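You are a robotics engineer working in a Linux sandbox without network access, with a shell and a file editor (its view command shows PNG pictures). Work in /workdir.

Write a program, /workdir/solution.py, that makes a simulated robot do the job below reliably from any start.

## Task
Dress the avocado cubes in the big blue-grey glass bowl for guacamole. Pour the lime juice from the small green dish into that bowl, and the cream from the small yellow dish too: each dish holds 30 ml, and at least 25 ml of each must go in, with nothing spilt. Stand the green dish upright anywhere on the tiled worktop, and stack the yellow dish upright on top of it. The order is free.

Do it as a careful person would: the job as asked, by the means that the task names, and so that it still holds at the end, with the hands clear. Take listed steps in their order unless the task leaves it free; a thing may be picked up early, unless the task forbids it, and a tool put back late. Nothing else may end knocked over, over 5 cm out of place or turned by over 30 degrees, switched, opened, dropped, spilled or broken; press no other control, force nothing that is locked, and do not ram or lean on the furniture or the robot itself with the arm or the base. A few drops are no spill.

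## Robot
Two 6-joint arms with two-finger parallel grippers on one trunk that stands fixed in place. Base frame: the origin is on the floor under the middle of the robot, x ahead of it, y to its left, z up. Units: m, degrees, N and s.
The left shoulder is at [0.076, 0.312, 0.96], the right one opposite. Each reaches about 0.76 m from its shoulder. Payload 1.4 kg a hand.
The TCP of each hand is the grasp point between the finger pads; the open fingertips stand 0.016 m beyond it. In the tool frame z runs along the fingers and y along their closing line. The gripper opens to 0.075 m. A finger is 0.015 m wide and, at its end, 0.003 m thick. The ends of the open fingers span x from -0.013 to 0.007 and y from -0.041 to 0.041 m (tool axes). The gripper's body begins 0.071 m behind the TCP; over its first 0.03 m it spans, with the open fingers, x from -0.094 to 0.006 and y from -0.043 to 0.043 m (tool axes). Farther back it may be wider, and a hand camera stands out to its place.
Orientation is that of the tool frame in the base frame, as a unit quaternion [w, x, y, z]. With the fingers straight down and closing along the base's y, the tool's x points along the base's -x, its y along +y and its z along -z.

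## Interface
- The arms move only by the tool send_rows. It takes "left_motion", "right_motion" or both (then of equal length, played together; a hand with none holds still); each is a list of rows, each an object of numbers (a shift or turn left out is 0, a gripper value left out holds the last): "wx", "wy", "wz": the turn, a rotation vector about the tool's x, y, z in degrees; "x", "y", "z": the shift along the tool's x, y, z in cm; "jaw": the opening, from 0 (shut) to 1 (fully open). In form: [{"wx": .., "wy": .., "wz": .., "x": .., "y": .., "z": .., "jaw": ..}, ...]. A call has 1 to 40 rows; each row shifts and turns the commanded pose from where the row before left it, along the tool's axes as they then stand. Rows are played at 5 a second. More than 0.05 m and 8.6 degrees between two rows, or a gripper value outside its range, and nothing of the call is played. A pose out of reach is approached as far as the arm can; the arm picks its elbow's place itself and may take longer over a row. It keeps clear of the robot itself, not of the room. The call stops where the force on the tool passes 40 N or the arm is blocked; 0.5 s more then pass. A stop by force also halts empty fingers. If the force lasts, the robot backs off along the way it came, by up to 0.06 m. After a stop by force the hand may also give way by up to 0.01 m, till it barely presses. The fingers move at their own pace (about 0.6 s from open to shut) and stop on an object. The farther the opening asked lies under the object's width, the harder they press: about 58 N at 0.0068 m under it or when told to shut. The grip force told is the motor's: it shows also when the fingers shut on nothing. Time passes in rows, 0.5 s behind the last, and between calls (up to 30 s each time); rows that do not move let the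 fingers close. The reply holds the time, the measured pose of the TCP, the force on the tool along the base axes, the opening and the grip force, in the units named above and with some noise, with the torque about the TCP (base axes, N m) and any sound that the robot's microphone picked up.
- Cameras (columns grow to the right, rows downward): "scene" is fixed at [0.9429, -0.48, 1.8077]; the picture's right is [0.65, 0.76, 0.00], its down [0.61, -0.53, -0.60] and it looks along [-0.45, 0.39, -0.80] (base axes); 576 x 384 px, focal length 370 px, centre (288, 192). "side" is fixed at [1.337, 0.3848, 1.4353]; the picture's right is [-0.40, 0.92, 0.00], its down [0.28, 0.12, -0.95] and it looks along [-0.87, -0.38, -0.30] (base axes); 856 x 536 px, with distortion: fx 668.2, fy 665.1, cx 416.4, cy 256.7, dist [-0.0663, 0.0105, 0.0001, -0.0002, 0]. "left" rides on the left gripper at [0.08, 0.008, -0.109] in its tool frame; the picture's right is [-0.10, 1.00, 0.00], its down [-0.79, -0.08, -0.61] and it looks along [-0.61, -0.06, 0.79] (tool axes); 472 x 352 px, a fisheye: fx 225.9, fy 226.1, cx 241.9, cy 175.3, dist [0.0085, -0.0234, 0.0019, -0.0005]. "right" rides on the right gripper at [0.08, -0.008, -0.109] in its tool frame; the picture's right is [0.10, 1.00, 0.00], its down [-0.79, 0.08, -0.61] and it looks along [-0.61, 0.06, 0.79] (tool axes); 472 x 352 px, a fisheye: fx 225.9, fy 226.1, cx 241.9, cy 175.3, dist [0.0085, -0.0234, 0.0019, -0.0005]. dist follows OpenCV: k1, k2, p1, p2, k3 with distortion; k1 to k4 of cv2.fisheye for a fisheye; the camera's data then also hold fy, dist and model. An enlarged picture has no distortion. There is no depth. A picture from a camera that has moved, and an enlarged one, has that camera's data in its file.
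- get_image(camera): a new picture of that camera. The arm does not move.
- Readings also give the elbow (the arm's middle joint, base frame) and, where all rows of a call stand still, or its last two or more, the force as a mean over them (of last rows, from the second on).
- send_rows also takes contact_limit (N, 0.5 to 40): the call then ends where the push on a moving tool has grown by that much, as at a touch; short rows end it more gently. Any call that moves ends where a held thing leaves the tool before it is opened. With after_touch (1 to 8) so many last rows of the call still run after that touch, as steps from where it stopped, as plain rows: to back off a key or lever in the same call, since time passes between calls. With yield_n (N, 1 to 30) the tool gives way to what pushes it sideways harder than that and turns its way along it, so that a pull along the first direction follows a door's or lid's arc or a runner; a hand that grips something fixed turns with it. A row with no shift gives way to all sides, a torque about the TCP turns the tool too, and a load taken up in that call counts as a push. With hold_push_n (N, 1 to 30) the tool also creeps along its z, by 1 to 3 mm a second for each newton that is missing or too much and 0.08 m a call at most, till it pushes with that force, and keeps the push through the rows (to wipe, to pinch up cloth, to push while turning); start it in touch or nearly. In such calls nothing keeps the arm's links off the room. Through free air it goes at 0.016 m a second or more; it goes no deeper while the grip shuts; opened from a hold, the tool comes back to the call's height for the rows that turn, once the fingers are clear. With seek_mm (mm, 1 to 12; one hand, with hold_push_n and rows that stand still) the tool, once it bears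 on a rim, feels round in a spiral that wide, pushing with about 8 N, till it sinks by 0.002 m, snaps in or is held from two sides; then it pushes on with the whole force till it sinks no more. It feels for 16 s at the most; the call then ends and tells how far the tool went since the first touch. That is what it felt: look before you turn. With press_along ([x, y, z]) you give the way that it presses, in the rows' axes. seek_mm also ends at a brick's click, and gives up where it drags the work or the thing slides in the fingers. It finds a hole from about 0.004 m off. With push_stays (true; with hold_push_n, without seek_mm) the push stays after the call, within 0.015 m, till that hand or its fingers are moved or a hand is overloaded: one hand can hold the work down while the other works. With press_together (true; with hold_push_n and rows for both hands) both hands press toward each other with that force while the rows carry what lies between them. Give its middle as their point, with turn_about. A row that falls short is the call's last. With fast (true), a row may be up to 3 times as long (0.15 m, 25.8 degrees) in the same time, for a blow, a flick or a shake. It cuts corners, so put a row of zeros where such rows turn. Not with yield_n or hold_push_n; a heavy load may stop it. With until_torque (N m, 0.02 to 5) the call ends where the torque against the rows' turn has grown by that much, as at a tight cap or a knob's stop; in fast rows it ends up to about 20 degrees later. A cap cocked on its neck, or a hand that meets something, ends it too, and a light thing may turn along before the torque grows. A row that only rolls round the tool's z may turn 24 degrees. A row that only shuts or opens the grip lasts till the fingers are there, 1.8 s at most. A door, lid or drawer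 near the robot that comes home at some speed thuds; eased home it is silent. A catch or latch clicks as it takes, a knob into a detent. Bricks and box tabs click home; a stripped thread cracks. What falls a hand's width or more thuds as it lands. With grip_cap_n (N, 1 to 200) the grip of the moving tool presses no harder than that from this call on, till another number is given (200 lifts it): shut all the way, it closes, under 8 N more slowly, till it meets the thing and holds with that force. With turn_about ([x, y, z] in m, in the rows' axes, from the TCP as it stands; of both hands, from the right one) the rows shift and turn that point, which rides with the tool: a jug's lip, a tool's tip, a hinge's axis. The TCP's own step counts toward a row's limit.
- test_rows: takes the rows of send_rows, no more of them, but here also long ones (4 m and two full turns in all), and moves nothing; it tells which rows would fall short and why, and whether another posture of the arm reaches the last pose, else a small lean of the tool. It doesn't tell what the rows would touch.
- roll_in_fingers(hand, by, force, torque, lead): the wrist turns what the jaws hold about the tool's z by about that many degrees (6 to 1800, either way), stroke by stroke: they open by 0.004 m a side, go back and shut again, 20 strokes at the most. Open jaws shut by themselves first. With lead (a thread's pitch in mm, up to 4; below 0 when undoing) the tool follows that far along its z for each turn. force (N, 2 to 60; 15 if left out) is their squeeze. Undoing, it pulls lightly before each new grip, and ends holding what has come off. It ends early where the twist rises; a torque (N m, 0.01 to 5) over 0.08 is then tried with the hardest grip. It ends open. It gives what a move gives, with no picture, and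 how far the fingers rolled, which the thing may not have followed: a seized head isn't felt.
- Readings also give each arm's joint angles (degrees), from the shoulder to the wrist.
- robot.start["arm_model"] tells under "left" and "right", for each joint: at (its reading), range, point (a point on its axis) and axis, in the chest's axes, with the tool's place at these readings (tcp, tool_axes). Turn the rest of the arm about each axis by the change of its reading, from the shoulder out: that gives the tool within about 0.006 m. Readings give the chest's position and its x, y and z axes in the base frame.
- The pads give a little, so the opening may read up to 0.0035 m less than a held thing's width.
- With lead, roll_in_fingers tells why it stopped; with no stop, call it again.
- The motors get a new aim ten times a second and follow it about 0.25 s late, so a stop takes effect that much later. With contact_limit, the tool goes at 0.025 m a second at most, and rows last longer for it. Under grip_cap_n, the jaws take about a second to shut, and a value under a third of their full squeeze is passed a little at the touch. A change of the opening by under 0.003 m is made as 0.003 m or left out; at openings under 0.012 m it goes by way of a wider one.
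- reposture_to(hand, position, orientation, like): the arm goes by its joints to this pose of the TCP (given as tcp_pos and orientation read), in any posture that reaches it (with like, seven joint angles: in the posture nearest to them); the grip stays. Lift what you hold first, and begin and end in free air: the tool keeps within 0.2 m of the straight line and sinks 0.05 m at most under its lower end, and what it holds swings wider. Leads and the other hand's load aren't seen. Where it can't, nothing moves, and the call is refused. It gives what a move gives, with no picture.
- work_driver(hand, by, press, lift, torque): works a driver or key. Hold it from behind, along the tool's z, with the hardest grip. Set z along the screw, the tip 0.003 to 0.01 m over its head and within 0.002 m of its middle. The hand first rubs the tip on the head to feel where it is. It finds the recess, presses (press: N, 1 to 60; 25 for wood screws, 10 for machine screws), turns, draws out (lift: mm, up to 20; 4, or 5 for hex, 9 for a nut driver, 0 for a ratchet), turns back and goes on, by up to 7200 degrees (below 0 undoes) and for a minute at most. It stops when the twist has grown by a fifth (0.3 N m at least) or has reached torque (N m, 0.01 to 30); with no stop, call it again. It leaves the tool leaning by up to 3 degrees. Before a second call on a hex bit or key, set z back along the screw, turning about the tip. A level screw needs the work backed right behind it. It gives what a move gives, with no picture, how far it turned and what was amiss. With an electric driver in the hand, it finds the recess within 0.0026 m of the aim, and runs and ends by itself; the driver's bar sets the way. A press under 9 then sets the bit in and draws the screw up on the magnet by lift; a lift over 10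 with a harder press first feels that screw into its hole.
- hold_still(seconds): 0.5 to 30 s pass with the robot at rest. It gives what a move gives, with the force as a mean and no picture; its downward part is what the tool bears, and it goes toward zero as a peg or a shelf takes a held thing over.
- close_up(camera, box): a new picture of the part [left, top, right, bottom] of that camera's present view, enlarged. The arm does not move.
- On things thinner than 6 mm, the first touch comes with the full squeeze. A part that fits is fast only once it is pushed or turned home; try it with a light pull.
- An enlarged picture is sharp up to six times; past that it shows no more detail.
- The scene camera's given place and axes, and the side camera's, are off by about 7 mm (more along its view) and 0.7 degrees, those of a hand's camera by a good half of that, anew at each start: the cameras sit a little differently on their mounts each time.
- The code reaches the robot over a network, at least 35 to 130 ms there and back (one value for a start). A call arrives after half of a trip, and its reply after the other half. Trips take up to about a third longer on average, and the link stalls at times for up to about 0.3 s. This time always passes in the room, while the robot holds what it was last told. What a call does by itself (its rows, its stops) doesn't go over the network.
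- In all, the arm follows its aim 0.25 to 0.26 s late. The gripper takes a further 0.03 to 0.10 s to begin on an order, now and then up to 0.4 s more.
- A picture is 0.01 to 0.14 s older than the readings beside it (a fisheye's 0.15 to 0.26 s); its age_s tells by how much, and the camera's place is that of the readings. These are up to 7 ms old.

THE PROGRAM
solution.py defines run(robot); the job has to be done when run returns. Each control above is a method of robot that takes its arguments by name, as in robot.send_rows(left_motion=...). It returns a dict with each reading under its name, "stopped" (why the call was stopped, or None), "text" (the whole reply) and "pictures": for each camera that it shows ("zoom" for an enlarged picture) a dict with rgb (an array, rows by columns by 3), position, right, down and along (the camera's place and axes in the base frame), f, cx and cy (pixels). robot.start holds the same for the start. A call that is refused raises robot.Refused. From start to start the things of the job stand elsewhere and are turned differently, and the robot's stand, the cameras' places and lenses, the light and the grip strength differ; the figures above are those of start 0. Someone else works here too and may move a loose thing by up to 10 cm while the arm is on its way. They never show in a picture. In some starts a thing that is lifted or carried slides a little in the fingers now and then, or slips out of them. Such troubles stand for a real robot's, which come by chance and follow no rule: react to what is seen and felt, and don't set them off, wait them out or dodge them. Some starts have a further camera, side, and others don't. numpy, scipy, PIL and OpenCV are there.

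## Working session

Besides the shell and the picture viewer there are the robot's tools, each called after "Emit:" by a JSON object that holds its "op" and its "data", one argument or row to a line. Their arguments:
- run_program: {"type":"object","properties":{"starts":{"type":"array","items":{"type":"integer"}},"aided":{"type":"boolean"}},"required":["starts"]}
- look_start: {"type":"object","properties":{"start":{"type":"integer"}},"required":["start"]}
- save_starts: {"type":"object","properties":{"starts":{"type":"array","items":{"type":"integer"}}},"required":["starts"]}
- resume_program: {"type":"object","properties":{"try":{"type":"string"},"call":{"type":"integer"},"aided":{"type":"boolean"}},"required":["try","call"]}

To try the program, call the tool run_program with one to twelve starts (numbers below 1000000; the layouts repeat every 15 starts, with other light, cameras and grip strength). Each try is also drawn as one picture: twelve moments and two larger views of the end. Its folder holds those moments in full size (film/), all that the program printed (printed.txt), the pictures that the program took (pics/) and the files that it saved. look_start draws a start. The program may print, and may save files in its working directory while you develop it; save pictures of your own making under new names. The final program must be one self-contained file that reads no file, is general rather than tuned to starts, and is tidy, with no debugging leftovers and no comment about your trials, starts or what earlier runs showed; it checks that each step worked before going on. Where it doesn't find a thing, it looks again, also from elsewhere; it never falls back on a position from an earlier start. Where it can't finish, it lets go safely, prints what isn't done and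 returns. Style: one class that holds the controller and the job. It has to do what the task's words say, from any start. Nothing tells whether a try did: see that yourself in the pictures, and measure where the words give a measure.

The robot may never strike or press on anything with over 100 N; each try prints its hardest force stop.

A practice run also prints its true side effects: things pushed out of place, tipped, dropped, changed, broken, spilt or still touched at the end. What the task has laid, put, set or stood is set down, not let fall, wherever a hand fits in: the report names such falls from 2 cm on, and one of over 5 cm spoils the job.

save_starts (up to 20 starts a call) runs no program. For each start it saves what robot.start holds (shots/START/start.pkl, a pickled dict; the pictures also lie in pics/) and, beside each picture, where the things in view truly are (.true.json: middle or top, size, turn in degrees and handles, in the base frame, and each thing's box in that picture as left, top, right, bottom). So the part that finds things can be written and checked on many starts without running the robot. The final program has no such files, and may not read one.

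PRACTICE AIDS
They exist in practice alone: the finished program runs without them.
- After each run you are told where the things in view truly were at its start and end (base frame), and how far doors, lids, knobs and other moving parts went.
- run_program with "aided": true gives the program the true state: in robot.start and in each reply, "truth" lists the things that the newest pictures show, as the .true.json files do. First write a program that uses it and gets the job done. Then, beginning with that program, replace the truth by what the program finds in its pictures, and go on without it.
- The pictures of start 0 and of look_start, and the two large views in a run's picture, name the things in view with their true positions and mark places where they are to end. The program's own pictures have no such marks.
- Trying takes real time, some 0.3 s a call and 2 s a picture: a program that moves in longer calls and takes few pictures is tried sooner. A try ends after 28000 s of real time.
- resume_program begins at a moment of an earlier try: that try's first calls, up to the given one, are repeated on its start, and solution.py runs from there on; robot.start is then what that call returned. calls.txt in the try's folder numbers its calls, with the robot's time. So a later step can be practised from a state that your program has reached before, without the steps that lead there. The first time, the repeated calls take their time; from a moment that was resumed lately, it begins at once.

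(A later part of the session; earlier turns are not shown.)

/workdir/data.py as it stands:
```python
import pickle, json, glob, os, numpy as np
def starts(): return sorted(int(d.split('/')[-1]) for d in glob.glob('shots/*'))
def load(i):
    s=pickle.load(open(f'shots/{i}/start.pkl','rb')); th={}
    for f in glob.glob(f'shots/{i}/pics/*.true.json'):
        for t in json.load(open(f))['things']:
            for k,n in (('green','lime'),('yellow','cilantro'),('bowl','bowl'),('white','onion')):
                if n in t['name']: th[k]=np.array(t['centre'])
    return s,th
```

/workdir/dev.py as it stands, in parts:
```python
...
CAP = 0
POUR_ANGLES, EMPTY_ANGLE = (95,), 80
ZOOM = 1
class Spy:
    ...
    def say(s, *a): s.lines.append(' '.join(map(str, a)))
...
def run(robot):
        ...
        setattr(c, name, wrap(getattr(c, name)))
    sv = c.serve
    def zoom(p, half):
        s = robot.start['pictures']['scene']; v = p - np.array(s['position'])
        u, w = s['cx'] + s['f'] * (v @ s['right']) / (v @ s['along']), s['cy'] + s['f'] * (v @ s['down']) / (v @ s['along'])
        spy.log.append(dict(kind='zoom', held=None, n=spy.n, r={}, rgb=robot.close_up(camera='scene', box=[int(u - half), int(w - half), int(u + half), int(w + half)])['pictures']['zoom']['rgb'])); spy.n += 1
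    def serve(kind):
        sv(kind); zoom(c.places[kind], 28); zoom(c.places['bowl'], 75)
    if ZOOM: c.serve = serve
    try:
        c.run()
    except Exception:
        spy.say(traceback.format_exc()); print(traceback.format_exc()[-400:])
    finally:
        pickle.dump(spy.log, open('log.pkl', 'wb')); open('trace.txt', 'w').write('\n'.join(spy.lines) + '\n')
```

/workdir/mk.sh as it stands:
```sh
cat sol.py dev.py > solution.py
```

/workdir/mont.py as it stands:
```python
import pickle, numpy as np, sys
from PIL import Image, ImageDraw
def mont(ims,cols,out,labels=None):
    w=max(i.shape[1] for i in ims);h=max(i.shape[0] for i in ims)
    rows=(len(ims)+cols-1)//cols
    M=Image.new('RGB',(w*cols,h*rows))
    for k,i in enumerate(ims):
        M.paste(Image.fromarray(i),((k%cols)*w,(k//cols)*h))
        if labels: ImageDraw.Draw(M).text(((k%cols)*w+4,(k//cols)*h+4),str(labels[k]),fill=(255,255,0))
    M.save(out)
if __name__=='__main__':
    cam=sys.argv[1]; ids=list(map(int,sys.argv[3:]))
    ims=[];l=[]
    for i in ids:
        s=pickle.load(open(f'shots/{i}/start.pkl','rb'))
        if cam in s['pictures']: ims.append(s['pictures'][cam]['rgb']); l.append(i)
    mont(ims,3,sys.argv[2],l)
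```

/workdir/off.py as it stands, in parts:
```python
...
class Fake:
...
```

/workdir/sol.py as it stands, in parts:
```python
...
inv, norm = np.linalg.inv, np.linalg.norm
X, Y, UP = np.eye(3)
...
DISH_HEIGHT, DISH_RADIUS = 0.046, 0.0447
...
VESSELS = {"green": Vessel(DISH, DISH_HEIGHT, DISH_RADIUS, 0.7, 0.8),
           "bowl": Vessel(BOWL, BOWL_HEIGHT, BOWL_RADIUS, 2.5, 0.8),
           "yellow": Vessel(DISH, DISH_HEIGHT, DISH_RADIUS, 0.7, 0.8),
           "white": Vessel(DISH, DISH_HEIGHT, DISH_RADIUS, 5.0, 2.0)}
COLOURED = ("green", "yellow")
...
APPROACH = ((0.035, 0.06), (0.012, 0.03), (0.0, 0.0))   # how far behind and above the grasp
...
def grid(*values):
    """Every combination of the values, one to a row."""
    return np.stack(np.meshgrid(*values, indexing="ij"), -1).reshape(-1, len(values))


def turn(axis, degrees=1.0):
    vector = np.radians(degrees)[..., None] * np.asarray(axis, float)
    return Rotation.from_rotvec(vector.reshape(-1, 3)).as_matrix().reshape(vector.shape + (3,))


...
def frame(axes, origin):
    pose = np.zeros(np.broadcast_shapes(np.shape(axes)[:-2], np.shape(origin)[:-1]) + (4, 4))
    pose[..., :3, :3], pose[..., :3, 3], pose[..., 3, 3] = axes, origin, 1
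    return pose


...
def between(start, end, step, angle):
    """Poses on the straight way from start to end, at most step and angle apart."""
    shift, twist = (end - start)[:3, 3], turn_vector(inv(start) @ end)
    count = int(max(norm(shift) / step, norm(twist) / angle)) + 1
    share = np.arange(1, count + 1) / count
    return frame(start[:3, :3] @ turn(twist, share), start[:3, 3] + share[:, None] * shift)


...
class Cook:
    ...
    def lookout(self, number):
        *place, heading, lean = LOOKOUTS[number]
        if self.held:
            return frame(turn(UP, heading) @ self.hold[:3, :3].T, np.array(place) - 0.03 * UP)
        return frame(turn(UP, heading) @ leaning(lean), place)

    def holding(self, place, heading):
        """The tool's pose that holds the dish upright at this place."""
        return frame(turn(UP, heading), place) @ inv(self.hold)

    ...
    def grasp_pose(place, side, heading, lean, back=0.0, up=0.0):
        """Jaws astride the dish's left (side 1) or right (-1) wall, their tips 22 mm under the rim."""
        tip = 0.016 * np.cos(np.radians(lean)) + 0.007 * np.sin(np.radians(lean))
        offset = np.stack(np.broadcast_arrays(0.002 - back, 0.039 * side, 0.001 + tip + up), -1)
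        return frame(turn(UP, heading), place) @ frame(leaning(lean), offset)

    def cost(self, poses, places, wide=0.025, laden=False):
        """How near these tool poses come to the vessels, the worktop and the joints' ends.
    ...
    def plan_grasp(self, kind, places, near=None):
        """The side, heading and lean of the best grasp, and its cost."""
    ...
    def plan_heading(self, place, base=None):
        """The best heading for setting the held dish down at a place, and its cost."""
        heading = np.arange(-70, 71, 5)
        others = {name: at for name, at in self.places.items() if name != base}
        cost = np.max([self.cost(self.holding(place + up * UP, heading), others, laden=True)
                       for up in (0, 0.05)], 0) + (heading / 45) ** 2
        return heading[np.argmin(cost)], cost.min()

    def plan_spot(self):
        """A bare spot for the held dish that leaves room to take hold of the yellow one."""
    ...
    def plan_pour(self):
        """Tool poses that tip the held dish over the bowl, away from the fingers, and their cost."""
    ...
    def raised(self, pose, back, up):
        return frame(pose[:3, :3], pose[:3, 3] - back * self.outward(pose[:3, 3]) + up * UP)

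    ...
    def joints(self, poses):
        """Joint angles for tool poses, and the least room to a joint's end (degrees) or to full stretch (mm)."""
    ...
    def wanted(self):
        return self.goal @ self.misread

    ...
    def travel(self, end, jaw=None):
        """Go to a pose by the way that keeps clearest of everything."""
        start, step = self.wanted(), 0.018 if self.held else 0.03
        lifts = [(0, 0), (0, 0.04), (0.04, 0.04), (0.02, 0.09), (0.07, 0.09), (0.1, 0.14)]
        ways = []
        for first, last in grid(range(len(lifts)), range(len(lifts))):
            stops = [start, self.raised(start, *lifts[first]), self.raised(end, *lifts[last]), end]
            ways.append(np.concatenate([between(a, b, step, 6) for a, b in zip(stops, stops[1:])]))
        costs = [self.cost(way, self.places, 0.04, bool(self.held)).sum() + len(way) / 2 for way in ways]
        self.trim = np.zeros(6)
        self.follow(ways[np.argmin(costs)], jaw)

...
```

View /workdir/view/a.png

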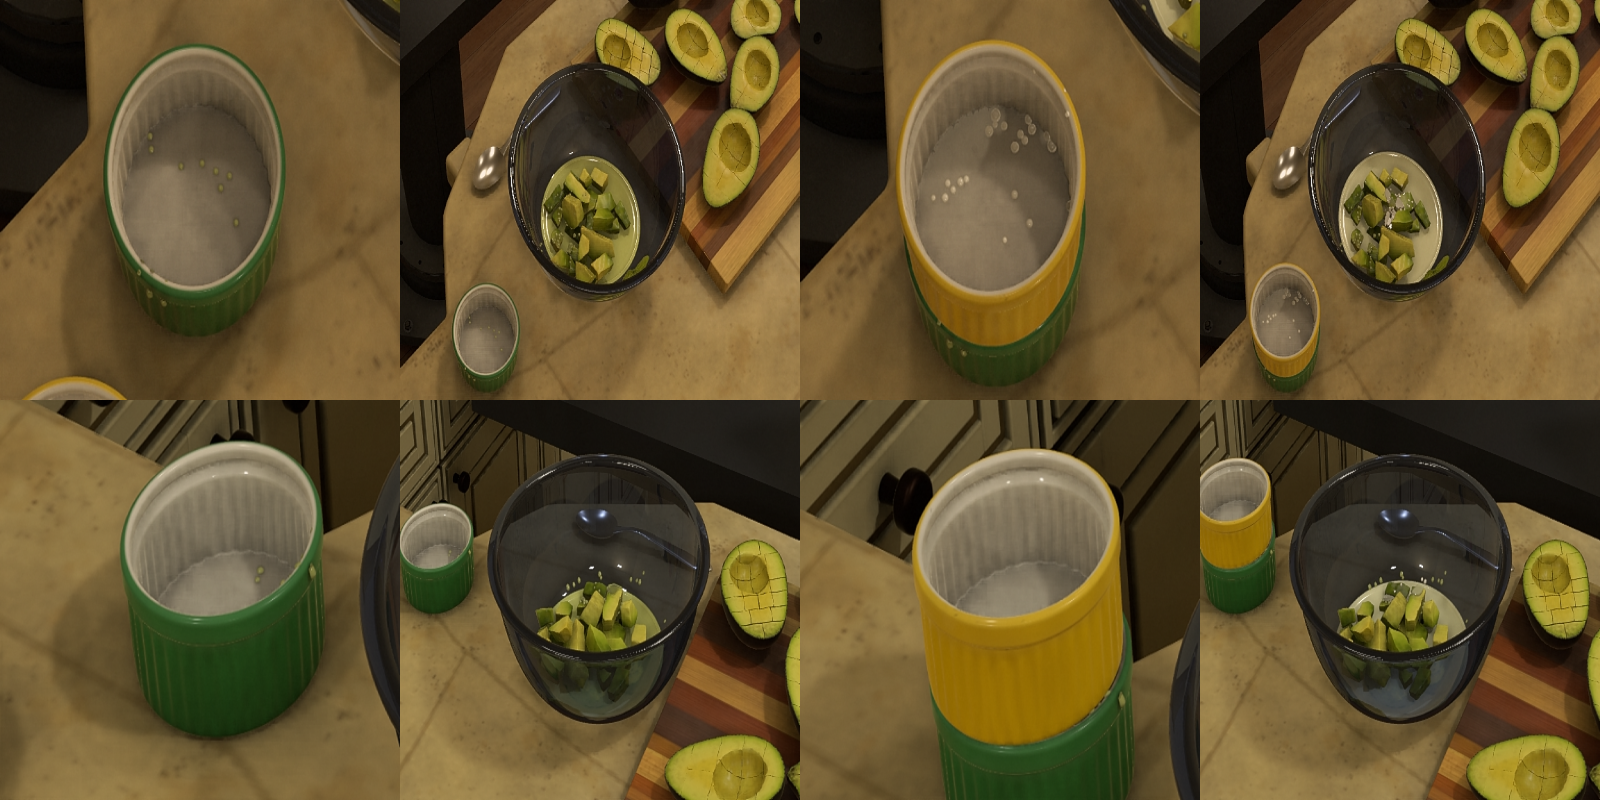

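```bash
cd /workdir && python3 - <<'E'
s=open('sol.py').read()
def rep(a,b):
    global s
    assert s.count(a)==1,a
    s=s.replace(a,b)
rep('''        """Go to a pose by the way that keeps clearest of everything."""
        start, step = self.wanted(), 0.018 if self.held else 0.03
        lifts = [(0, 0), (0, 0.04), (0.04, 0.04), (0.02, 0.09), (0.07, 0.09), (0.1, 0.14)]
        ways = []
        for first, last in grid(range(len(lifts)), range(len(lifts))):
            stops = [start, self.raised(start, *lifts[first]), self.raised(end, *lifts[last]), end]
            ways.append(np.concatenate([between(a, b, step, 6) for a, b in zip(stops, stops[1:])]))
''','''        """Go up, across and down to a pose, by the way that keeps clearest of everything."""
        start, step = self.wanted(), 0.018 if self.held else 0.03
        top, ways = max(start[2, 3], end[2, 3]), []
        for first, last, up in grid((0, 0.03, 0.06, 0.1), (0, 0.03, 0.06, 0.1), (0, 0.03, 0.06, 0.1)):
            stops = [start, self.raised(start, first, top + up - start[2, 3]),
                     self.raised(end, last, top + up - end[2, 3]), end]
            ways.append(np.concatenate([between(a, b, step, 6) for a, b in zip(stops, stops[1:])]))
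''')
open('sol.py','w').write(s)
E
cat > tv.py <<'E'
from off import *
class C(Cook):
    def follow(s,poses,jaw=None):
        poses=np.array(poses); co=s.cost(poses,s.places,0.04,bool(s.held)); room=s.joints(poses)[1].min()
        gap=min(w for w in np.arange(0.0,0.2,0.002) if w>0.19 or (s.cost(poses,{k:v+[0,0,0] for k,v in s.places.items() if k=='bowl'},w+1e-6,bool(s.held))-s.cost(poses,{},w+1e-6,bool(s.held))).max()>0)
        s.msg='n%d c%.0f r%.0f g%.0f z%.2f'%(len(poses),co.max(),room,gap*1000,poses[:,2,3].max()); s.goal=poses[-1]
for i in range(15):
    st,th=load(i); c=C(Fake(st)); c.places={k:np.array(th[k]) for k in ('green','yellow','bowl')}; c.places['white']=c.places['bowl']+[0.125,-0.44,-0.031]
    c.spots=list(grid(np.arange(0.55, 0.71, 0.025), np.arange(-0.55, 0.01, 0.025), [0.933])); out=[]; t=time.time()
    for kind in COLOURED:
        c.goal=c.lookout(0); side,h,lean,_=c.plan_grasp(kind,c.places); p=c.places[kind]
        c.travel(c.grasp_pose(p,side,h,lean,*APPROACH[0])); out.append(c.msg)
        g=c.grasp_pose(p,side,h,lean); c.hold=inv(g)@frame(turn(UP,h),p); c.held=kind; c.origin=c.places.pop(kind); c.goal=c.raised(g,0.02,0.06)
        c.travel(c.plan_pour()[0][0]); out.append(c.msg)
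        if kind=='green': spot,h=c.plan_spot(); c.travel(c.raised(c.holding(spot,h),0.03,0.07))
        else: spot=c.places['green']+DISH_HEIGHT*UP; h,_=c.plan_heading(spot,'green'); c.travel(c.raised(c.holding(spot,h),0.035,0.04))
        out.append(c.msg); c.goal=c.raised(c.holding(spot,h),0.03,0.06); c.places[kind]=spot; c.held=None; c.travel(c.lookout(0)); out.append(c.msg)
    print(i,' | '.join(out))
E
python3 tv.py
```

```text
0 n10 c0 r34 g104 z1.14 | n19 c0 r28 g46 z1.10 | n18 c0 r28 g46 z1.10 | n10 c0 r34 g114 z1.14 | n14 c0 r20 g166 z1.14 | n25 c0 r28 g46 z1.10 | n17 c0 r28 g46 z1.10 | n9 c0 r34 g128 z1.14
1 n12 c0 r33 g44 z1.14 | n20 c1 r16 g28 z1.10 | n20 c1 r27 g30 z1.10 | n12 c0 r33 g32 z1.14 | n11 c0 r33 g188 z1.14 | n24 c0 r28 g46 z1.10 | n16 c0 r28 g38 z1.10 | n10 c0 r33 g112 z1.14
2 n13 c0 r22 g36 z1.14 | n18 c0 r22 g46 z1.10 | n17 c0 r28 g34 z1.10 | n11 c0 r34 g80 z1.14 | n12 c0 r34 g188 z1.14 | n24 c0 r27 g46 z1.10 | n16 c0 r28 g34 z1.10 | n10 c0 r34 g108 z1.14
3 n11 c0 r34 g78 z1.14 | n17 c1 r43 g28 z1.10 | n18 c0 r43 g46 z1.10 | n10 c0 r34 g110 z1.14 | n14 c0 r30 g134 z1.14 | n26 c0 r26 g46 z1.10 | n18 c0 r44 g40 z1.10 | n8 c0 r34 g62 z1.14
4 n11 c0 r34 g82 z1.14 | n18 c1 r15 g42 z1.10 | n18 c0 r26 g46 z1.10 | n10 c0 r34 g122 z1.14 | n13 c0 r29 g154 z1.14 | n25 c1 r15 g46 z1.10 | n17 c0 r26 g46 z1.10 | n9 c0 r34 g134 z1.14
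5 n11 c0 r34 g82 z1.14 | n18 c0 r28 g40 z1.10 | n18 c0 r28 g46 z1.10 | n10 c0 r34 g114 z1.14 | n15 c0 r26 g146 z1.14 | n23 c0 r18 g46 z1.10 | n18 c0 r29 g46 z1.10 | n9 c0 r34 g128 z1.14
6 n11 c0 r34 g82 z1.14 | n18 c0 r43 g36 z1.10 | n20 c0 r43 g46 z1.10 | n11 c0 r34 g150 z1.14 | n15 c0 r25 g60 z1.14 | n23 c0 r18 g46 z1.10 | n21 c0 r51 g46 z1.10 | n9 c0 r34 g98 z1.14
7 n12 c0 r34 g142 z1.14 | n20 c0 r43 g46 z1.10 | n21 c0 r43 g46 z1.10 | n12 c0 r34 g150 z1.14 | n15 c0 r28 g70 z1.14 | n24 c0 r21 g46 z1.10 | n22 c0 r51 g46 z1.10 | n10 c0 r34 g118 z1.14
8 n11 c0 r34 g66 z1.14 | n17 c3 r28 g20 z1.10 | n18 c0 r28 g46 z1.10 | n11 c0 r34 g110 z1.14 | n15 c0 r27 g166 z1.14 | n25 c0 r17 g46 z1.10 | n17 c0 r17 g46 z1.10 | n10 c0 r34 g130 z1.14
9 n12 c1 r34 g28 z1.14 | n20 c0 r31 g40 z1.10 | n16 c1 r43 g28 z1.10 | n11 c0 r34 g78 z1.14 | n15 c0 r22 g148 z1.14 | n23 c0 r18 g46 z1.10 | n15 c1 r43 g28 z1.10 | n10 c0 r34 g98 z1.14
10 n11 c0 r34 g82 z1.14 | n18 c0 r28 g40 z1.10 | n18 c0 r28 g46 z1.10 | n9 c0 r34 g118 z1.14 | n13 c0 r31 g154 z1.14 | n24 c0 r28 g46 z1.10 | n17 c0 r28 g46 z1.10 | n8 c0 r34 g128 z1.14
11 n11 c0 r33 g74 z1.14 | n18 c0 r28 g40 z1.10 | n18 c0 r28 g46 z1.10 | n9 c0 r33 g118 z1.14 | n13 c0 r33 g176 z1.14 | n24 c0 r28 g46 z1.10 | n17 c0 r28 g46 z1.10 | n8 c0 r33 g128 z1.14
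12 n12 c0 r34 g78 z1.14 | n17 c0 r43 g38 z1.10 | n17 c0 r43 g46 z1.10 | n12 c0 r34 g104 z1.14 | n16 c0 r28 g146 z1.14 | n24 c0 r21 g46 z1.10 | n16 c0 r46 g46 z1.10 | n11 c0 r34 g122 z1.14
13 n11 c0 r34 g82 z1.14 | n18 c0 r43 g34 z1.10 | n17 c0 r43 g44 z1.10 | n11 c0 r34 g100 z1.14 | n15 c0 r28 g114 z1.14 | n22 c0 r18 g46 z1.10 | n17 c0 r46 g46 z1.10 | n10 c0 r34 g114 z1.14
14 n13 c1 r18 g28 z1.14 | n21 c0 r27 g40 z1.10 | n17 c0 r28 g34 z1.10 | n11 c0 r34 g80 z1.14 | n11 c0 r34 g192 z1.14 | n24 c0 r28 g46 z1.10 | n16 c0 r28 g34 z1.10 | n10 c0 r34 g108 z1.14
```

```bash
cd /workdir && python3 - <<'E'
d=open('dev.py').read()
d=d.replace("\nPOUR_ANGLES, EMPTY_ANGLE = (95,), 80","").replace("ZOOM = 1","ZOOM = 0\nSHIFT = 1")
d=d.replace("""    if ZOOM: c.serve = serve
""","""    if ZOOM: c.serve = serve
    rng = np.random.default_rng(int(robot.start['pictures']['right']['rgb'].sum())); done = set(); tv = c.travel
    def shift(kind):
        for _ in range(100):
            p = c.places[kind] + rng.uniform(0.06, 0.1) * (turn(UP, rng.uniform(0, 360)) @ X)
            if 0.5 < p[0] < 0.75 and all(norm((p - q)[:2]) > VESSELS[kind].radius + VESSELS[n].radius + 0.01 for n, q in c.places.items() if n != kind):
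                spy.say('   SHIFT', kind, ((p - c.places[kind]) * 1000).round()); c.places[kind] = p; return
    def hook(name, which):
        f = getattr(c, name)
        def g(*a):
            k = which(*a)
            if (name, k, c.held) not in done: done.add((name, k, c.held)); shift(k)
            return f(*a)
        setattr(c, name, g)
    if SHIFT: hook('pick', lambda k: k); hook('pour', lambda: 'bowl'); hook('stack', lambda: 'green')
""")
open('dev.py','w').write(d)
E
sh mk.sh; python3 -c "import solution"
```

```text
(no output)
```

Emit:
{"op": "run_program", "data": {
  "starts": [60,62,68,69,72,73],
  "aided": true
}}

```text
start 60: the program ran to its end; ended at 208 s after 123 calls; force stops 0; side effects: none; picture: runs/017_start60/film.png
truly, at the start (base frame, m): dish of lime juice middle [0.581, -0.25, 0.933], turned -173.0 degrees; blue glass mixing bowl middle [0.543, -0.031, 0.964], turned 90.0 degrees; tiled worktop top [0.88, -0.23, 0.91], turned 90.0 degrees; dish of chopped cilantro middle [0.691, -0.345, 0.933], turned -95.0 degrees; scored avocado cube middle [0.42, 0.396, 0.955], turned 12.0 degrees; scored avocado cube middle [0.421, 0.366, 0.956], turned 12.0 degrees; scored avocado cube middle [0.443, 0.401, 0.953], turned 12.0 degrees; part-spooned avocado half middle [0.443, 0.387, 0.954], turned 12.0 degrees; steel tablespoon middle [0.395, -0.047, 0.918], turned -84.0 degrees; scored avocado cube middle [0.459, 0.448, 0.952], turned -5.0 degrees; scored avocado cube middle [0.411, 0.328, 0.954], turned 2.0 degrees; scored avocado cube middle [0.442, 0.369, 0.955], turned 12.0 degrees; scored avocado cube middle [0.462, 0.47, 0.95], turned -5.0 degrees; scored avocado cube middle [0.407, 0.297, 0.955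], turned 2.0 degrees; avocado cube middle [0.53, -0.085, 0.923], turned 87.0 degrees; scored avocado cube middle [0.481, 0.445, 0.952], turned -5.0 degrees
truly, at the end (base frame, m): dish of lime juice middle [0.582, -0.248, 0.933], turned -177.0 degrees; blue glass mixing bowl middle [0.543, -0.031, 0.964], turned 90.0 degrees; tiled worktop top [0.88, -0.23, 0.91], turned 90.0 degrees; dish of chopped cilantro middle [0.583, -0.249, 0.979], turned -98.0 degrees; scored avocado cube middle [0.42, 0.396, 0.955], turned 12.0 degrees; scored avocado cube middle [0.421, 0.366, 0.956], turned 12.0 degrees; scored avocado cube middle [0.443, 0.401, 0.953], turned 12.0 degrees; part-spooned avocado half middle [0.443, 0.387, 0.954], turned 12.0 degrees; scored avocado cube middle [0.459, 0.448, 0.952], turned -5.0 degrees; scored avocado cube middle [0.411, 0.328, 0.954], turned 2.0 degrees; scored avocado cube middle [0.442, 0.369, 0.955], turned 12.0 degrees; scored avocado cube middle [0.462, 0.47, 0.95], turned -5.0 degrees; scored avocado cube middle [0.407, 0.297, 0.955], turned 2.0 degrees; scored avocado cube middle [0.481, 0.445, 0.952], turned -5.0 degrees; scored avocado cube middle [0.437, 0.328, 0.952], turned 2.0 degrees; small avocado half middle [0.482, 0.459, 0.95], turned -5.0 degrees
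Setback: the green vessel is not in sight
Done: both dishes are poured, and the yellow one stands on the green one.

start 62: the program ran to its end; ended at 252 s after 143 calls; force stops 0; side effects: none; picture: runs/017_start62/film.png
truly, at the start (base frame, m): dish of lime juice middle [0.665, -0.222, 0.933], turned 98.0 degrees; blue glass mixing bowl middle [0.543, -0.031, 0.964], turned 90.0 degrees; tiled worktop top [0.88, -0.23, 0.91], turned 90.0 degrees; dish of chopped cilantro middle [0.633, -0.343, 0.933], turned -98.0 degrees; scored avocado cube middle [0.42, 0.396, 0.955], turned 12.0 degrees; scored avocado cube middle [0.421, 0.366, 0.956], turned 12.0 degrees; scored avocado cube middle [0.443, 0.401, 0.953], turned 12.0 degrees; steel tablespoon middle [0.395, -0.047, 0.918], turned -84.0 degrees; part-spooned avocado half middle [0.443, 0.387, 0.954], turned 12.0 degrees; scored avocado cube middle [0.459, 0.448, 0.952], turned -5.0 degrees; scored avocado cube middle [0.411, 0.328, 0.954], turned 2.0 degrees; scored avocado cube middle [0.442, 0.369, 0.955], turned 12.0 degrees; scored avocado cube middle [0.462, 0.47, 0.95], turned -5.0 degrees; avocado cube middle [0.53, -0.085, 0.923], turned 87.0 degrees; scored avocado cube middle [0.407, 0.297, 0.955], turned 2.0 degrees; avocado cube middle [0.554, -0.098, 0.935], turned 92.0 degrees
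truly, at the end (base frame, m): dish of lime juice middle [0.594, -0.229, 0.933], turned 104.0 degrees; blue glass mixing bowl middle [0.543, -0.031, 0.964], turned 90.0 degrees; tiled worktop top [0.88, -0.23, 0.91], turned 90.0 degrees; dish of chopped cilantro middle [0.596, -0.228, 0.979], turned -106.0 degrees; scored avocado cube middle [0.42, 0.396, 0.955], turned 12.0 degrees; scored avocado cube middle [0.421, 0.366, 0.956], turned 12.0 degrees; scored avocado cube middle [0.443, 0.401, 0.953], turned 12.0 degrees; part-spooned avocado half middle [0.443, 0.387, 0.954], turned 12.0 degrees; scored avocado cube middle [0.459, 0.448, 0.952], turned -5.0 degrees; scored avocado cube middle [0.442, 0.369, 0.955], turned 12.0 degrees; scored avocado cube middle [0.411, 0.328, 0.954], turned 2.0 degrees; scored avocado cube middle [0.462, 0.47, 0.95], turned -5.0 degrees; scored avocado cube middle [0.407, 0.297, 0.955], turned 2.0 degrees; scored avocado cube middle [0.481, 0.445, 0.952], turned -5.0 degrees; scored avocado cube middle [0.437, 0.328, 0.952], turned 2.0 degrees; small avocado half middle [0.482, 0.459, 0.95], turned -5.0 degrees
Setback: the yellow dish is not in the fingers
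Setback: the green vessel is not in sight
Done: both dishes are poured, and the yellow one stands on the green one.

start 68: the program ran to its end; ended at 230 s after 137 calls; force stops 0; side effects: none; picture: runs/017_start68/film.png
truly, at the start (base frame, m): dish of lime juice middle [0.59, -0.212, 0.933], turned 176.0 degrees; blue glass mixing bowl middle [0.543, -0.031, 0.964], turned 90.0 degrees; tiled worktop top [0.88, -0.23, 0.91], turned 90.0 degrees; dish of chopped cilantro middle [0.728, -0.33, 0.933], turned 162.0 degrees; scored avocado cube middle [0.42, 0.396, 0.955], turned 12.0 degrees; scored avocado cube middle [0.421, 0.366, 0.956], turned 12.0 degrees; scored avocado cube middle [0.443, 0.401, 0.953], turned 12.0 degrees; part-spooned avocado half middle [0.443, 0.387, 0.954], turned 12.0 degrees; scored avocado cube middle [0.411, 0.328, 0.954], turned 2.0 degrees; scored avocado cube middle [0.442, 0.369, 0.955], turned 12.0 degrees; scored avocado cube middle [0.459, 0.448, 0.952], turned -5.0 degrees; steel tablespoon middle [0.395, -0.047, 0.918], turned -84.0 degrees; scored avocado cube middle [0.462, 0.47, 0.95], turned -5.0 degrees; scored avocado cube middle [0.407, 0.297, 0.955], turned 2.0 degrees; scored avocado cube middle [0.437, 0.328, 0.952], turned 2.0 degrees; scored avocado cube middle [0.481, 0.445, 0.952], turned -5.0 degrees
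truly, at the end (base frame, m): dish of lime juice middle [0.581, -0.251, 0.933], turned 172.0 degrees; blue glass mixing bowl middle [0.543, -0.031, 0.964], turned 90.0 degrees; tiled worktop top [0.88, -0.23, 0.91], turned 90.0 degrees; dish of chopped cilantro middle [0.58, -0.25, 0.979], turned 166.0 degrees; scored avocado cube middle [0.42, 0.396, 0.955], turned 12.0 degrees; scored avocado cube middle [0.421, 0.366, 0.956], turned 12.0 degrees; scored avocado cube middle [0.443, 0.401, 0.953], turned 12.0 degrees; part-spooned avocado half middle [0.443, 0.387, 0.954], turned 12.0 degrees; scored avocado cube middle [0.411, 0.328, 0.954], turned 2.0 degrees; scored avocado cube middle [0.442, 0.369, 0.955], turned 12.0 degrees; scored avocado cube middle [0.459, 0.448, 0.952], turned -5.0 degrees; scored avocado cube middle [0.462, 0.47, 0.95], turned -5.0 degrees; scored avocado cube middle [0.407, 0.297, 0.955], turned 2.0 degrees; scored avocado cube middle [0.437, 0.328, 0.952], turned 2.0 degrees; scored avocado cube middle [0.481, 0.445, 0.952], turned -5.0 degrees; part-spooned avocado half middle [0.433, 0.313, 0.953], turned 2.0 degrees
Setback: the green vessel is not in sight
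Setback: the green vessel is not in sight
Done: both dishes are poured, and the yellow one stands on the green one.

start 69: the program ran to its end; ended at 226 s after 127 calls; force stops 0; side effects: none; picture: runs/017_start69/film.png
truly, at the start (base frame, m): dish of lime juice middle [0.628, -0.33, 0.933], turned 178.0 degrees; blue glass mixing bowl middle [0.543, -0.131, 0.964], turned 90.0 degrees; tiled worktop top [0.88, -0.33, 0.91], turned 90.0 degrees; dish of chopped cilantro middle [0.646, -0.442, 0.933], turned 77.0 degrees; steel tablespoon middle [0.395, -0.147, 0.918], turned -84.0 degrees; avocado cube middle [0.493, -0.162, 0.928], turned 97.0 degrees; scored avocado cube middle [0.462, 0.37, 0.95], turned -5.0 degrees; scored avocado cube middle [0.42, 0.296, 0.955], turned 12.0 degrees; scored avocado cube middle [0.459, 0.348, 0.952], turned -5.0 degrees; avocado cube middle [0.525, -0.152, 0.935], turned 115.0 degrees; avocado cube middle [0.514, -0.133, 0.936], turned 93.0 degrees; scored avocado cube middle [0.443, 0.301, 0.953], turned 12.0 degrees; scored avocado cube middle [0.421, 0.266, 0.956], turned 12.0 degrees; avocado cube middle [0.554, -0.198, 0.935], turned 92.0 degrees; scored avocado cube middle [0.483, 0.371, 0.949], turned -5.0 degrees; small avocado half middle [0.482, 0.359, 0.95], turned -5.0 degrees
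truly, at the end (base frame, m): dish of lime juice middle [0.598, -0.325, 0.933], turned -158.0 degrees; blue glass mixing bowl middle [0.543, -0.131, 0.964], turned 90.0 degrees; tiled worktop top [0.88, -0.33, 0.91], turned 90.0 degrees; dish of chopped cilantro middle [0.602, -0.325, 0.979], turned 78.0 degrees; scored avocado cube middle [0.462, 0.37, 0.95], turned -5.0 degrees; scored avocado cube middle [0.42, 0.296, 0.955], turned 12.0 degrees; scored avocado cube middle [0.459, 0.348, 0.952], turned -5.0 degrees; steel tablespoon middle [0.395, -0.147, 0.918], turned -84.0 degrees; scored avocado cube middle [0.443, 0.301, 0.953], turned 12.0 degrees; scored avocado cube middle [0.421, 0.266, 0.956], turned 12.0 degrees; scored avocado cube middle [0.483, 0.371, 0.949], turned -5.0 degrees; small avocado half middle [0.482, 0.359, 0.95], turned -5.0 degrees; scored avocado cube middle [0.481, 0.345, 0.952], turned -5.0 degrees; part-spooned avocado half middle [0.443, 0.287, 0.954], turned 12.0 degrees; scored avocado cube middle [0.442, 0.269, 0.955], turned 12.0 degrees; avocado cube middle [0.494, -0.162, 0.927], turned 94.0 degrees
Setback: the yellow vessel is not in sight
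Setback: the green vessel is not in sight
Done: both dishes are poured, and the yellow one stands on the green one.

start 72: the program ran to its end; ended at 197 s after 119 calls; force stops 0; side effects: none; picture: runs/017_start72/film.png
truly, at the start (base frame, m): dish of lime juice middle [0.633, -0.329, 0.933], turned -1.0 degrees; blue glass mixing bowl middle [0.543, -0.131, 0.964], turned 90.0 degrees; tiled worktop top [0.88, -0.33, 0.91], turned 90.0 degrees; dish of chopped cilantro middle [0.712, -0.441, 0.933], turned -100.0 degrees; steel tablespoon middle [0.395, -0.147, 0.918], turned -84.0 degrees; scored avocado cube middle [0.42, 0.296, 0.955], turned 12.0 degrees; scored avocado cube middle [0.421, 0.266, 0.956], turned 12.0 degrees; scored avocado cube middle [0.443, 0.301, 0.953], turned 12.0 degrees; scored avocado cube middle [0.459, 0.348, 0.952], turned -5.0 degrees; scored avocado cube middle [0.462, 0.37, 0.95], turned -5.0 degrees; part-spooned avocado half middle [0.443, 0.287, 0.954], turned 12.0 degrees; scored avocado cube middle [0.442, 0.269, 0.955], turned 12.0 degrees; small avocado half middle [0.482, 0.359, 0.95], turned -5.0 degrees; scored avocado cube middle [0.483, 0.371, 0.949], turned -5.0 degrees; scored avocado cube middle [0.481, 0.345, 0.952], turned -5.0 degrees; scored avocado cube middle [0.411, 0.228, 0.954], turned 2.0 degrees
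truly, at the end (base frame, m): dish of lime juice middle [0.598, -0.35, 0.933], turned -4.0 degrees; blue glass mixing bowl middle [0.543, -0.131, 0.964], turned 90.0 degrees; tiled worktop top [0.88, -0.33, 0.91], turned 90.0 degrees; dish of chopped cilantro middle [0.598, -0.348, 0.979], turned -79.0 degrees; scored avocado cube middle [0.42, 0.296, 0.955], turned 12.0 degrees; scored avocado cube middle [0.421, 0.266, 0.956], turned 12.0 degrees; scored avocado cube middle [0.443, 0.301, 0.953], turned 12.0 degrees; scored avocado cube middle [0.459, 0.348, 0.952], turned -5.0 degrees; scored avocado cube middle [0.462, 0.37, 0.95], turned -5.0 degrees; part-spooned avocado half middle [0.443, 0.287, 0.954], turned 12.0 degrees; scored avocado cube middle [0.442, 0.269, 0.955], turned 12.0 degrees; small avocado half middle [0.482, 0.359, 0.95], turned -5.0 degrees; scored avocado cube middle [0.483, 0.371, 0.949], turned -5.0 degrees; scored avocado cube middle [0.481, 0.345, 0.952], turned -5.0 degrees; scored avocado cube middle [0.411, 0.228, 0.954], turned 2.0 degrees; scored avocado cube middle [0.504, 0.369, 0.951], turned -5.0 degrees
Done: both dishes are poured, and the yellow one stands on the green one.

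start 73: the program ran to its end; ended at 239 s after 144 calls; force stops 0; side effects: none; picture: runs/017_start73/film.png
truly, at the start (base frame, m): dish of lime juice middle [0.55, -0.38, 0.933], turned 90.0 degrees; blue glass mixing bowl middle [0.493, -0.181, 0.964], turned 90.0 degrees; tiled worktop top [0.83, -0.38, 0.91], turned 90.0 degrees; dish of chopped cilantro middle [0.681, -0.434, 0.933], turned 139.0 degrees; scored avocado cube middle [0.37, 0.246, 0.955], turned 12.0 degrees; scored avocado cube middle [0.371, 0.216, 0.956], turned 12.0 degrees; scored avocado cube middle [0.393, 0.251, 0.953], turned 12.0 degrees; scored avocado cube middle [0.409, 0.298, 0.952], turned -5.0 degrees; part-spooned avocado half middle [0.393, 0.237, 0.954], turned 12.0 degrees; scored avocado cube middle [0.412, 0.32, 0.95], turned -5.0 degrees; scored avocado cube middle [0.392, 0.219, 0.955], turned 12.0 degrees; scored avocado cube middle [0.431, 0.295, 0.952], turned -5.0 degrees; small avocado half middle [0.432, 0.309, 0.95], turned -5.0 degrees; scored avocado cube middle [0.433, 0.321, 0.949], turned -5.0 degrees; scored avocado cube middle [0.361, 0.178, 0.954], turned 2.0 degrees; scored avocado cube middle [0.453, 0.299, 0.952], turned -5.0 degrees
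truly, at the end (base frame, m): dish of lime juice middle [0.507, -0.426, 0.933], turned 60.0 degrees; blue glass mixing bowl middle [0.493, -0.181, 0.964], turned 90.0 degrees; tiled worktop top [0.83, -0.38, 0.91], turned 90.0 degrees; dish of chopped cilantro middle [0.507, -0.426, 0.979], turned 128.0 degrees; scored avocado cube middle [0.37, 0.246, 0.955], turned 12.0 degrees; scored avocado cube middle [0.371, 0.216, 0.956], turned 12.0 degrees; scored avocado cube middle [0.393, 0.251, 0.953], turned 12.0 degrees; scored avocado cube middle [0.409, 0.298, 0.952], turned -5.0 degrees; part-spooned avocado half middle [0.393, 0.237, 0.954], turned 12.0 degrees; scored avocado cube middle [0.412, 0.32, 0.95], turned -5.0 degrees; scored avocado cube middle [0.392, 0.219, 0.955], turned 12.0 degrees; scored avocado cube middle [0.431, 0.295, 0.952], turned -5.0 degrees; small avocado half middle [0.432, 0.309, 0.95], turned -5.0 degrees; scored avocado cube middle [0.433, 0.321, 0.949], turned -5.0 degrees; scored avocado cube middle [0.361, 0.178, 0.954], turned 2.0 degrees; scored avocado cube middle [0.453, 0.299, 0.952], turned -5.0 degrees
Setback: the green dish is not in the fingers
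Setback: the green vessel is not in sight
Done: both dishes are poured, and the yellow one stands on the green one.
```

```bash
cd /workdir && python3 sm.py 017; grep -n "stopped\|SHIFT" runs/017_*/trace.txt | cut -c6-150
```

```text
017_start60 | pour t106@[  7  -8 118], g lean 55>55, down z0.934 t2, pour t106@[  2  -9 121], y lean 55>55, down z0.980 t2, END [ 1 -1 46] at [ 0.582 -0.248] 
017_start62 | MOVED:g#23[4 1 1], pour t104@[-23 -29 128], g lean 54>46, down z0.933 t0, STOP#79 ght hand): the held thing left the tool;, down z0.933 t0, pour t110@[ -6 -19 128], y lean 56>48, down z0.979 t1, END [ 2  1 46] at [ 0.594 -0.229] 
017_start68 | pour t110@[-14 -29 117], g lean 54>50, down z0.934 t1, pour t106@[-10 -20 116], y lean 55>44, down z0.979 t0, END [-1  1 46] at [ 0.581 -0.251] | BIG b#13:172/1.00
017_start69 | pour t109@[  3 -18 123], g lean 55>56, down z0.934 t2, pour t108@[  3 -22 121], y lean 56>56, down z0.980 t3, END [ 4  0 46] at [ 0.598 -0.325] 
017_start72 | pour t108@[  6 -15 121], g lean 56>56, down z0.935 t3, pour t109@[ 10 -11 123], y lean 57>57, down z0.982 t5, END [ 0  2 46] at [ 0.598 -0.35 ] 
017_start73 | STOP#26 ght hand): the held thing left the tool;, g lean 56>56, down z0.933 t0, pour t102@[  1  -6 115], g lean 51>37, down z0.933 t0, pour t108@[ 19  -9 115], y lean 55>48, down z0.979 t0, END [ 0  0 46] at [ 0.507 -0.426] | BIG b#35:26/0.77
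017_start60/trace.txt:5:   SHIFT green [-44.  43.   0.]
017_start60/trace.txt:23:   SHIFT bowl [ 51. -38.   0.]
017_start60/trace.txt:55:   SHIFT yellow [38. 53.  0.]
017_start60/trace.txt:73:   SHIFT bowl [16. 79.  0.]
017_start60/trace.txt:87:   SHIFT green [76. -6.  0.]
017_start62/trace.txt:5:   SHIFT green [-53.  32.   0.]
017_start62/trace.txt:23:   SHIFT bowl [92. -8.  0.]
017_start62/trace.txt:54:   SHIFT yellow [-99.  10.   0.]
017_start62/trace.txt:72:#79 t135.7 pick/rise/line n8 at [ 0.629 -0.372  1.008] err [ 7.  0. -0.] w 0.0 y [0.622, -0.342, 0.933] t0 stopped in ro
017_start62/trace.txt:91:   SHIFT bowl [ 1. 62.  0.]
017_start62/trace.txt:104:   SHIFT green [88. 17.  0.]
017_start68/trace.txt:5:   SHIFT green [78. 43.  0.]
017_start68/trace.txt:29:   SHIFT bowl [  5. -61.   0.]
017_start68/trace.txt:61:   SHIFT yellow [-37.  69.   0.]
017_start68/trace.txt:82:   SHIFT bowl [-39.  56.   0.]
017_start68/trace.txt:95:   SHIFT green [38. 60.  0.]
017_start69/trace.txt:5:   SHIFT green [-59.  23.   0.]
017_start69/trace.txt:22:   SHIFT bowl [83. 10.  0.]
017_start69/trace.txt:53:   SHIFT yellow [ 70. -21.   0.]
017_start69/trace.txt:77:   SHIFT bowl [39. 67.  0.]
017_start69/trace.txt:90:   SHIFT green [ 77. -26.   0.]
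017_start72/trace.txt:5:   SHIFT green [-75. -55.   0.]
017_start72/trace.txt:23:   SHIFT bowl [ 33. -78.   0.]
017_start72/trace.txt:54:   SHIFT yellow [18. 60.  0.]
017_start72/trace.txt:76:   SHIFT bowl [-36. -51.   0.]
017_start72/trace.txt:88:   SHIFT green [ 22. -75.   0.]
017_start73/trace.txt:5:   SHIFT green [-50. -34.   0.]
017_start73/trace.txt:22:   SHIFT bowl [ 76. -29.   0.]
017_start73/trace.txt:24:#26 t37.2 pour/travel n17 at [ 0.507 -0.407  1.09 ] err [ -71. -155.  -13.] w 0.0 g [0.523, -0.441, 0.933] t0 stopped in
017_start73/trace.txt:69:   SHIFT yellow [-79.  -6.   0.]
017_start73/trace.txt:93:   SHIFT bowl [ 69. -25.   0.]
017_start73/trace.txt:107:   SHIFT green [46. 43.  0.]
```

```bash
cd /workdir && sed -n 4,22p runs/017_start68/trace.txt | cut -c1-200; python3 rp.py 017_start68 2 13 11
```

```text
#7   LOOK survey/level g[ 2. -9.  0.] 0.96 b[ 9. -4.  0.] 0.89 y[  2. -16.   0.] 0.96 w[ 0.661 -0.486  0.933] 0.82 mis [ 0.2  1.8 -0.2] [ 6. -1. -1.] 
   SHIFT green [78. 43.  0.]
   PLAN plan_grasp [-1.0, 5.0, 54.5, 0.019] 0.0s
#8 t13.8 pick/travel n14 at [ 0.641 -0.22   1.018] err [-0. -0.  9.] w 0.0333  
#9 t14.8 pick/settle n2 at [ 0.639 -0.221  1.008] err [-2. -1. -1.] w 0.0333  
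#11   LOOK pick/level y[-9. -1.  0.] 0.96 mis [ 0.4  1.9 -0.5] [ 8. -1.  0.] 
#13   LOOK pick/level b[  23. -171.    0.] 1.00 mis [ 0.3  1.4 -0.3] [ 6. -1.  0.] 
#14 t19.5 recover/let_go n1 at [ 0.641 -0.221  1.009] err [0. 0. 0.] w 0.0333  
#15 t21.1 recover/let_go/grip n5 at [ 0.64  -0.221  1.008] err [0. 0. 0.] w 0.0333  
#16 t23.0 recover/rise/line n7 at [ 0.622 -0.224  1.045] err [  2.  -0. -13.] w 0.0333  
   PLAN recover None 0.0s
#17 t26.1 survey/travel n12 at [ 0.373 -0.3    1.144] err [ 3. -0.  4.] w 0.0333  
#19   LOOK survey/level b[13. -6.  0.] 0.91 g[  5. -11.   0.] 0.96 y[  7. -19.   0.] 0.95 w[ 0.666 -0.489  0.933] 0.83 mis [ 0.3  1.5 -0.3] [ 5. -1. -0.] 
   PLAN plan_grasp [-1.0, 0.0, 54.5, 0.007] 0.0s
#20 t32.0 pick/travel n11 at [ 0.559 -0.264  1.016] err [-3. -2.  7.] w 0.0333  
#21 t33.0 pick/settle n2 at [ 0.561 -0.261  1.006] err [-2.  2. -3.] w 0.0333  
#23   LOOK pick/level g[-6.  0.  0.] 0.96 b[-1.  2.  0.] 0.90 y[-9. -5.  0.] 0.98 mis [ 0.4  2.5 -0.6] [ 8. -2. -2.] 
   PLAN plan_grasp [-1.0, 0.0, 54.5, 0.007] 0.0s
#24 t37.7 pick/home_in/line n6 at [ 0.576 -0.25   0.979] err [1. 1. 0.] w 0.0333  
13 pick b[  23. -171.    0.] a[-0.  0.] r-130 1.00 | mis [ 0.3  1.4 -0.3] [ 6. -1.  0.]
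11 pick y[-9. -1.  0.] a[ 0.1 -0.5] r-8 0.96 | mis [ 0.4  1.9 -0.5] [ 8. -1.  0.]
```

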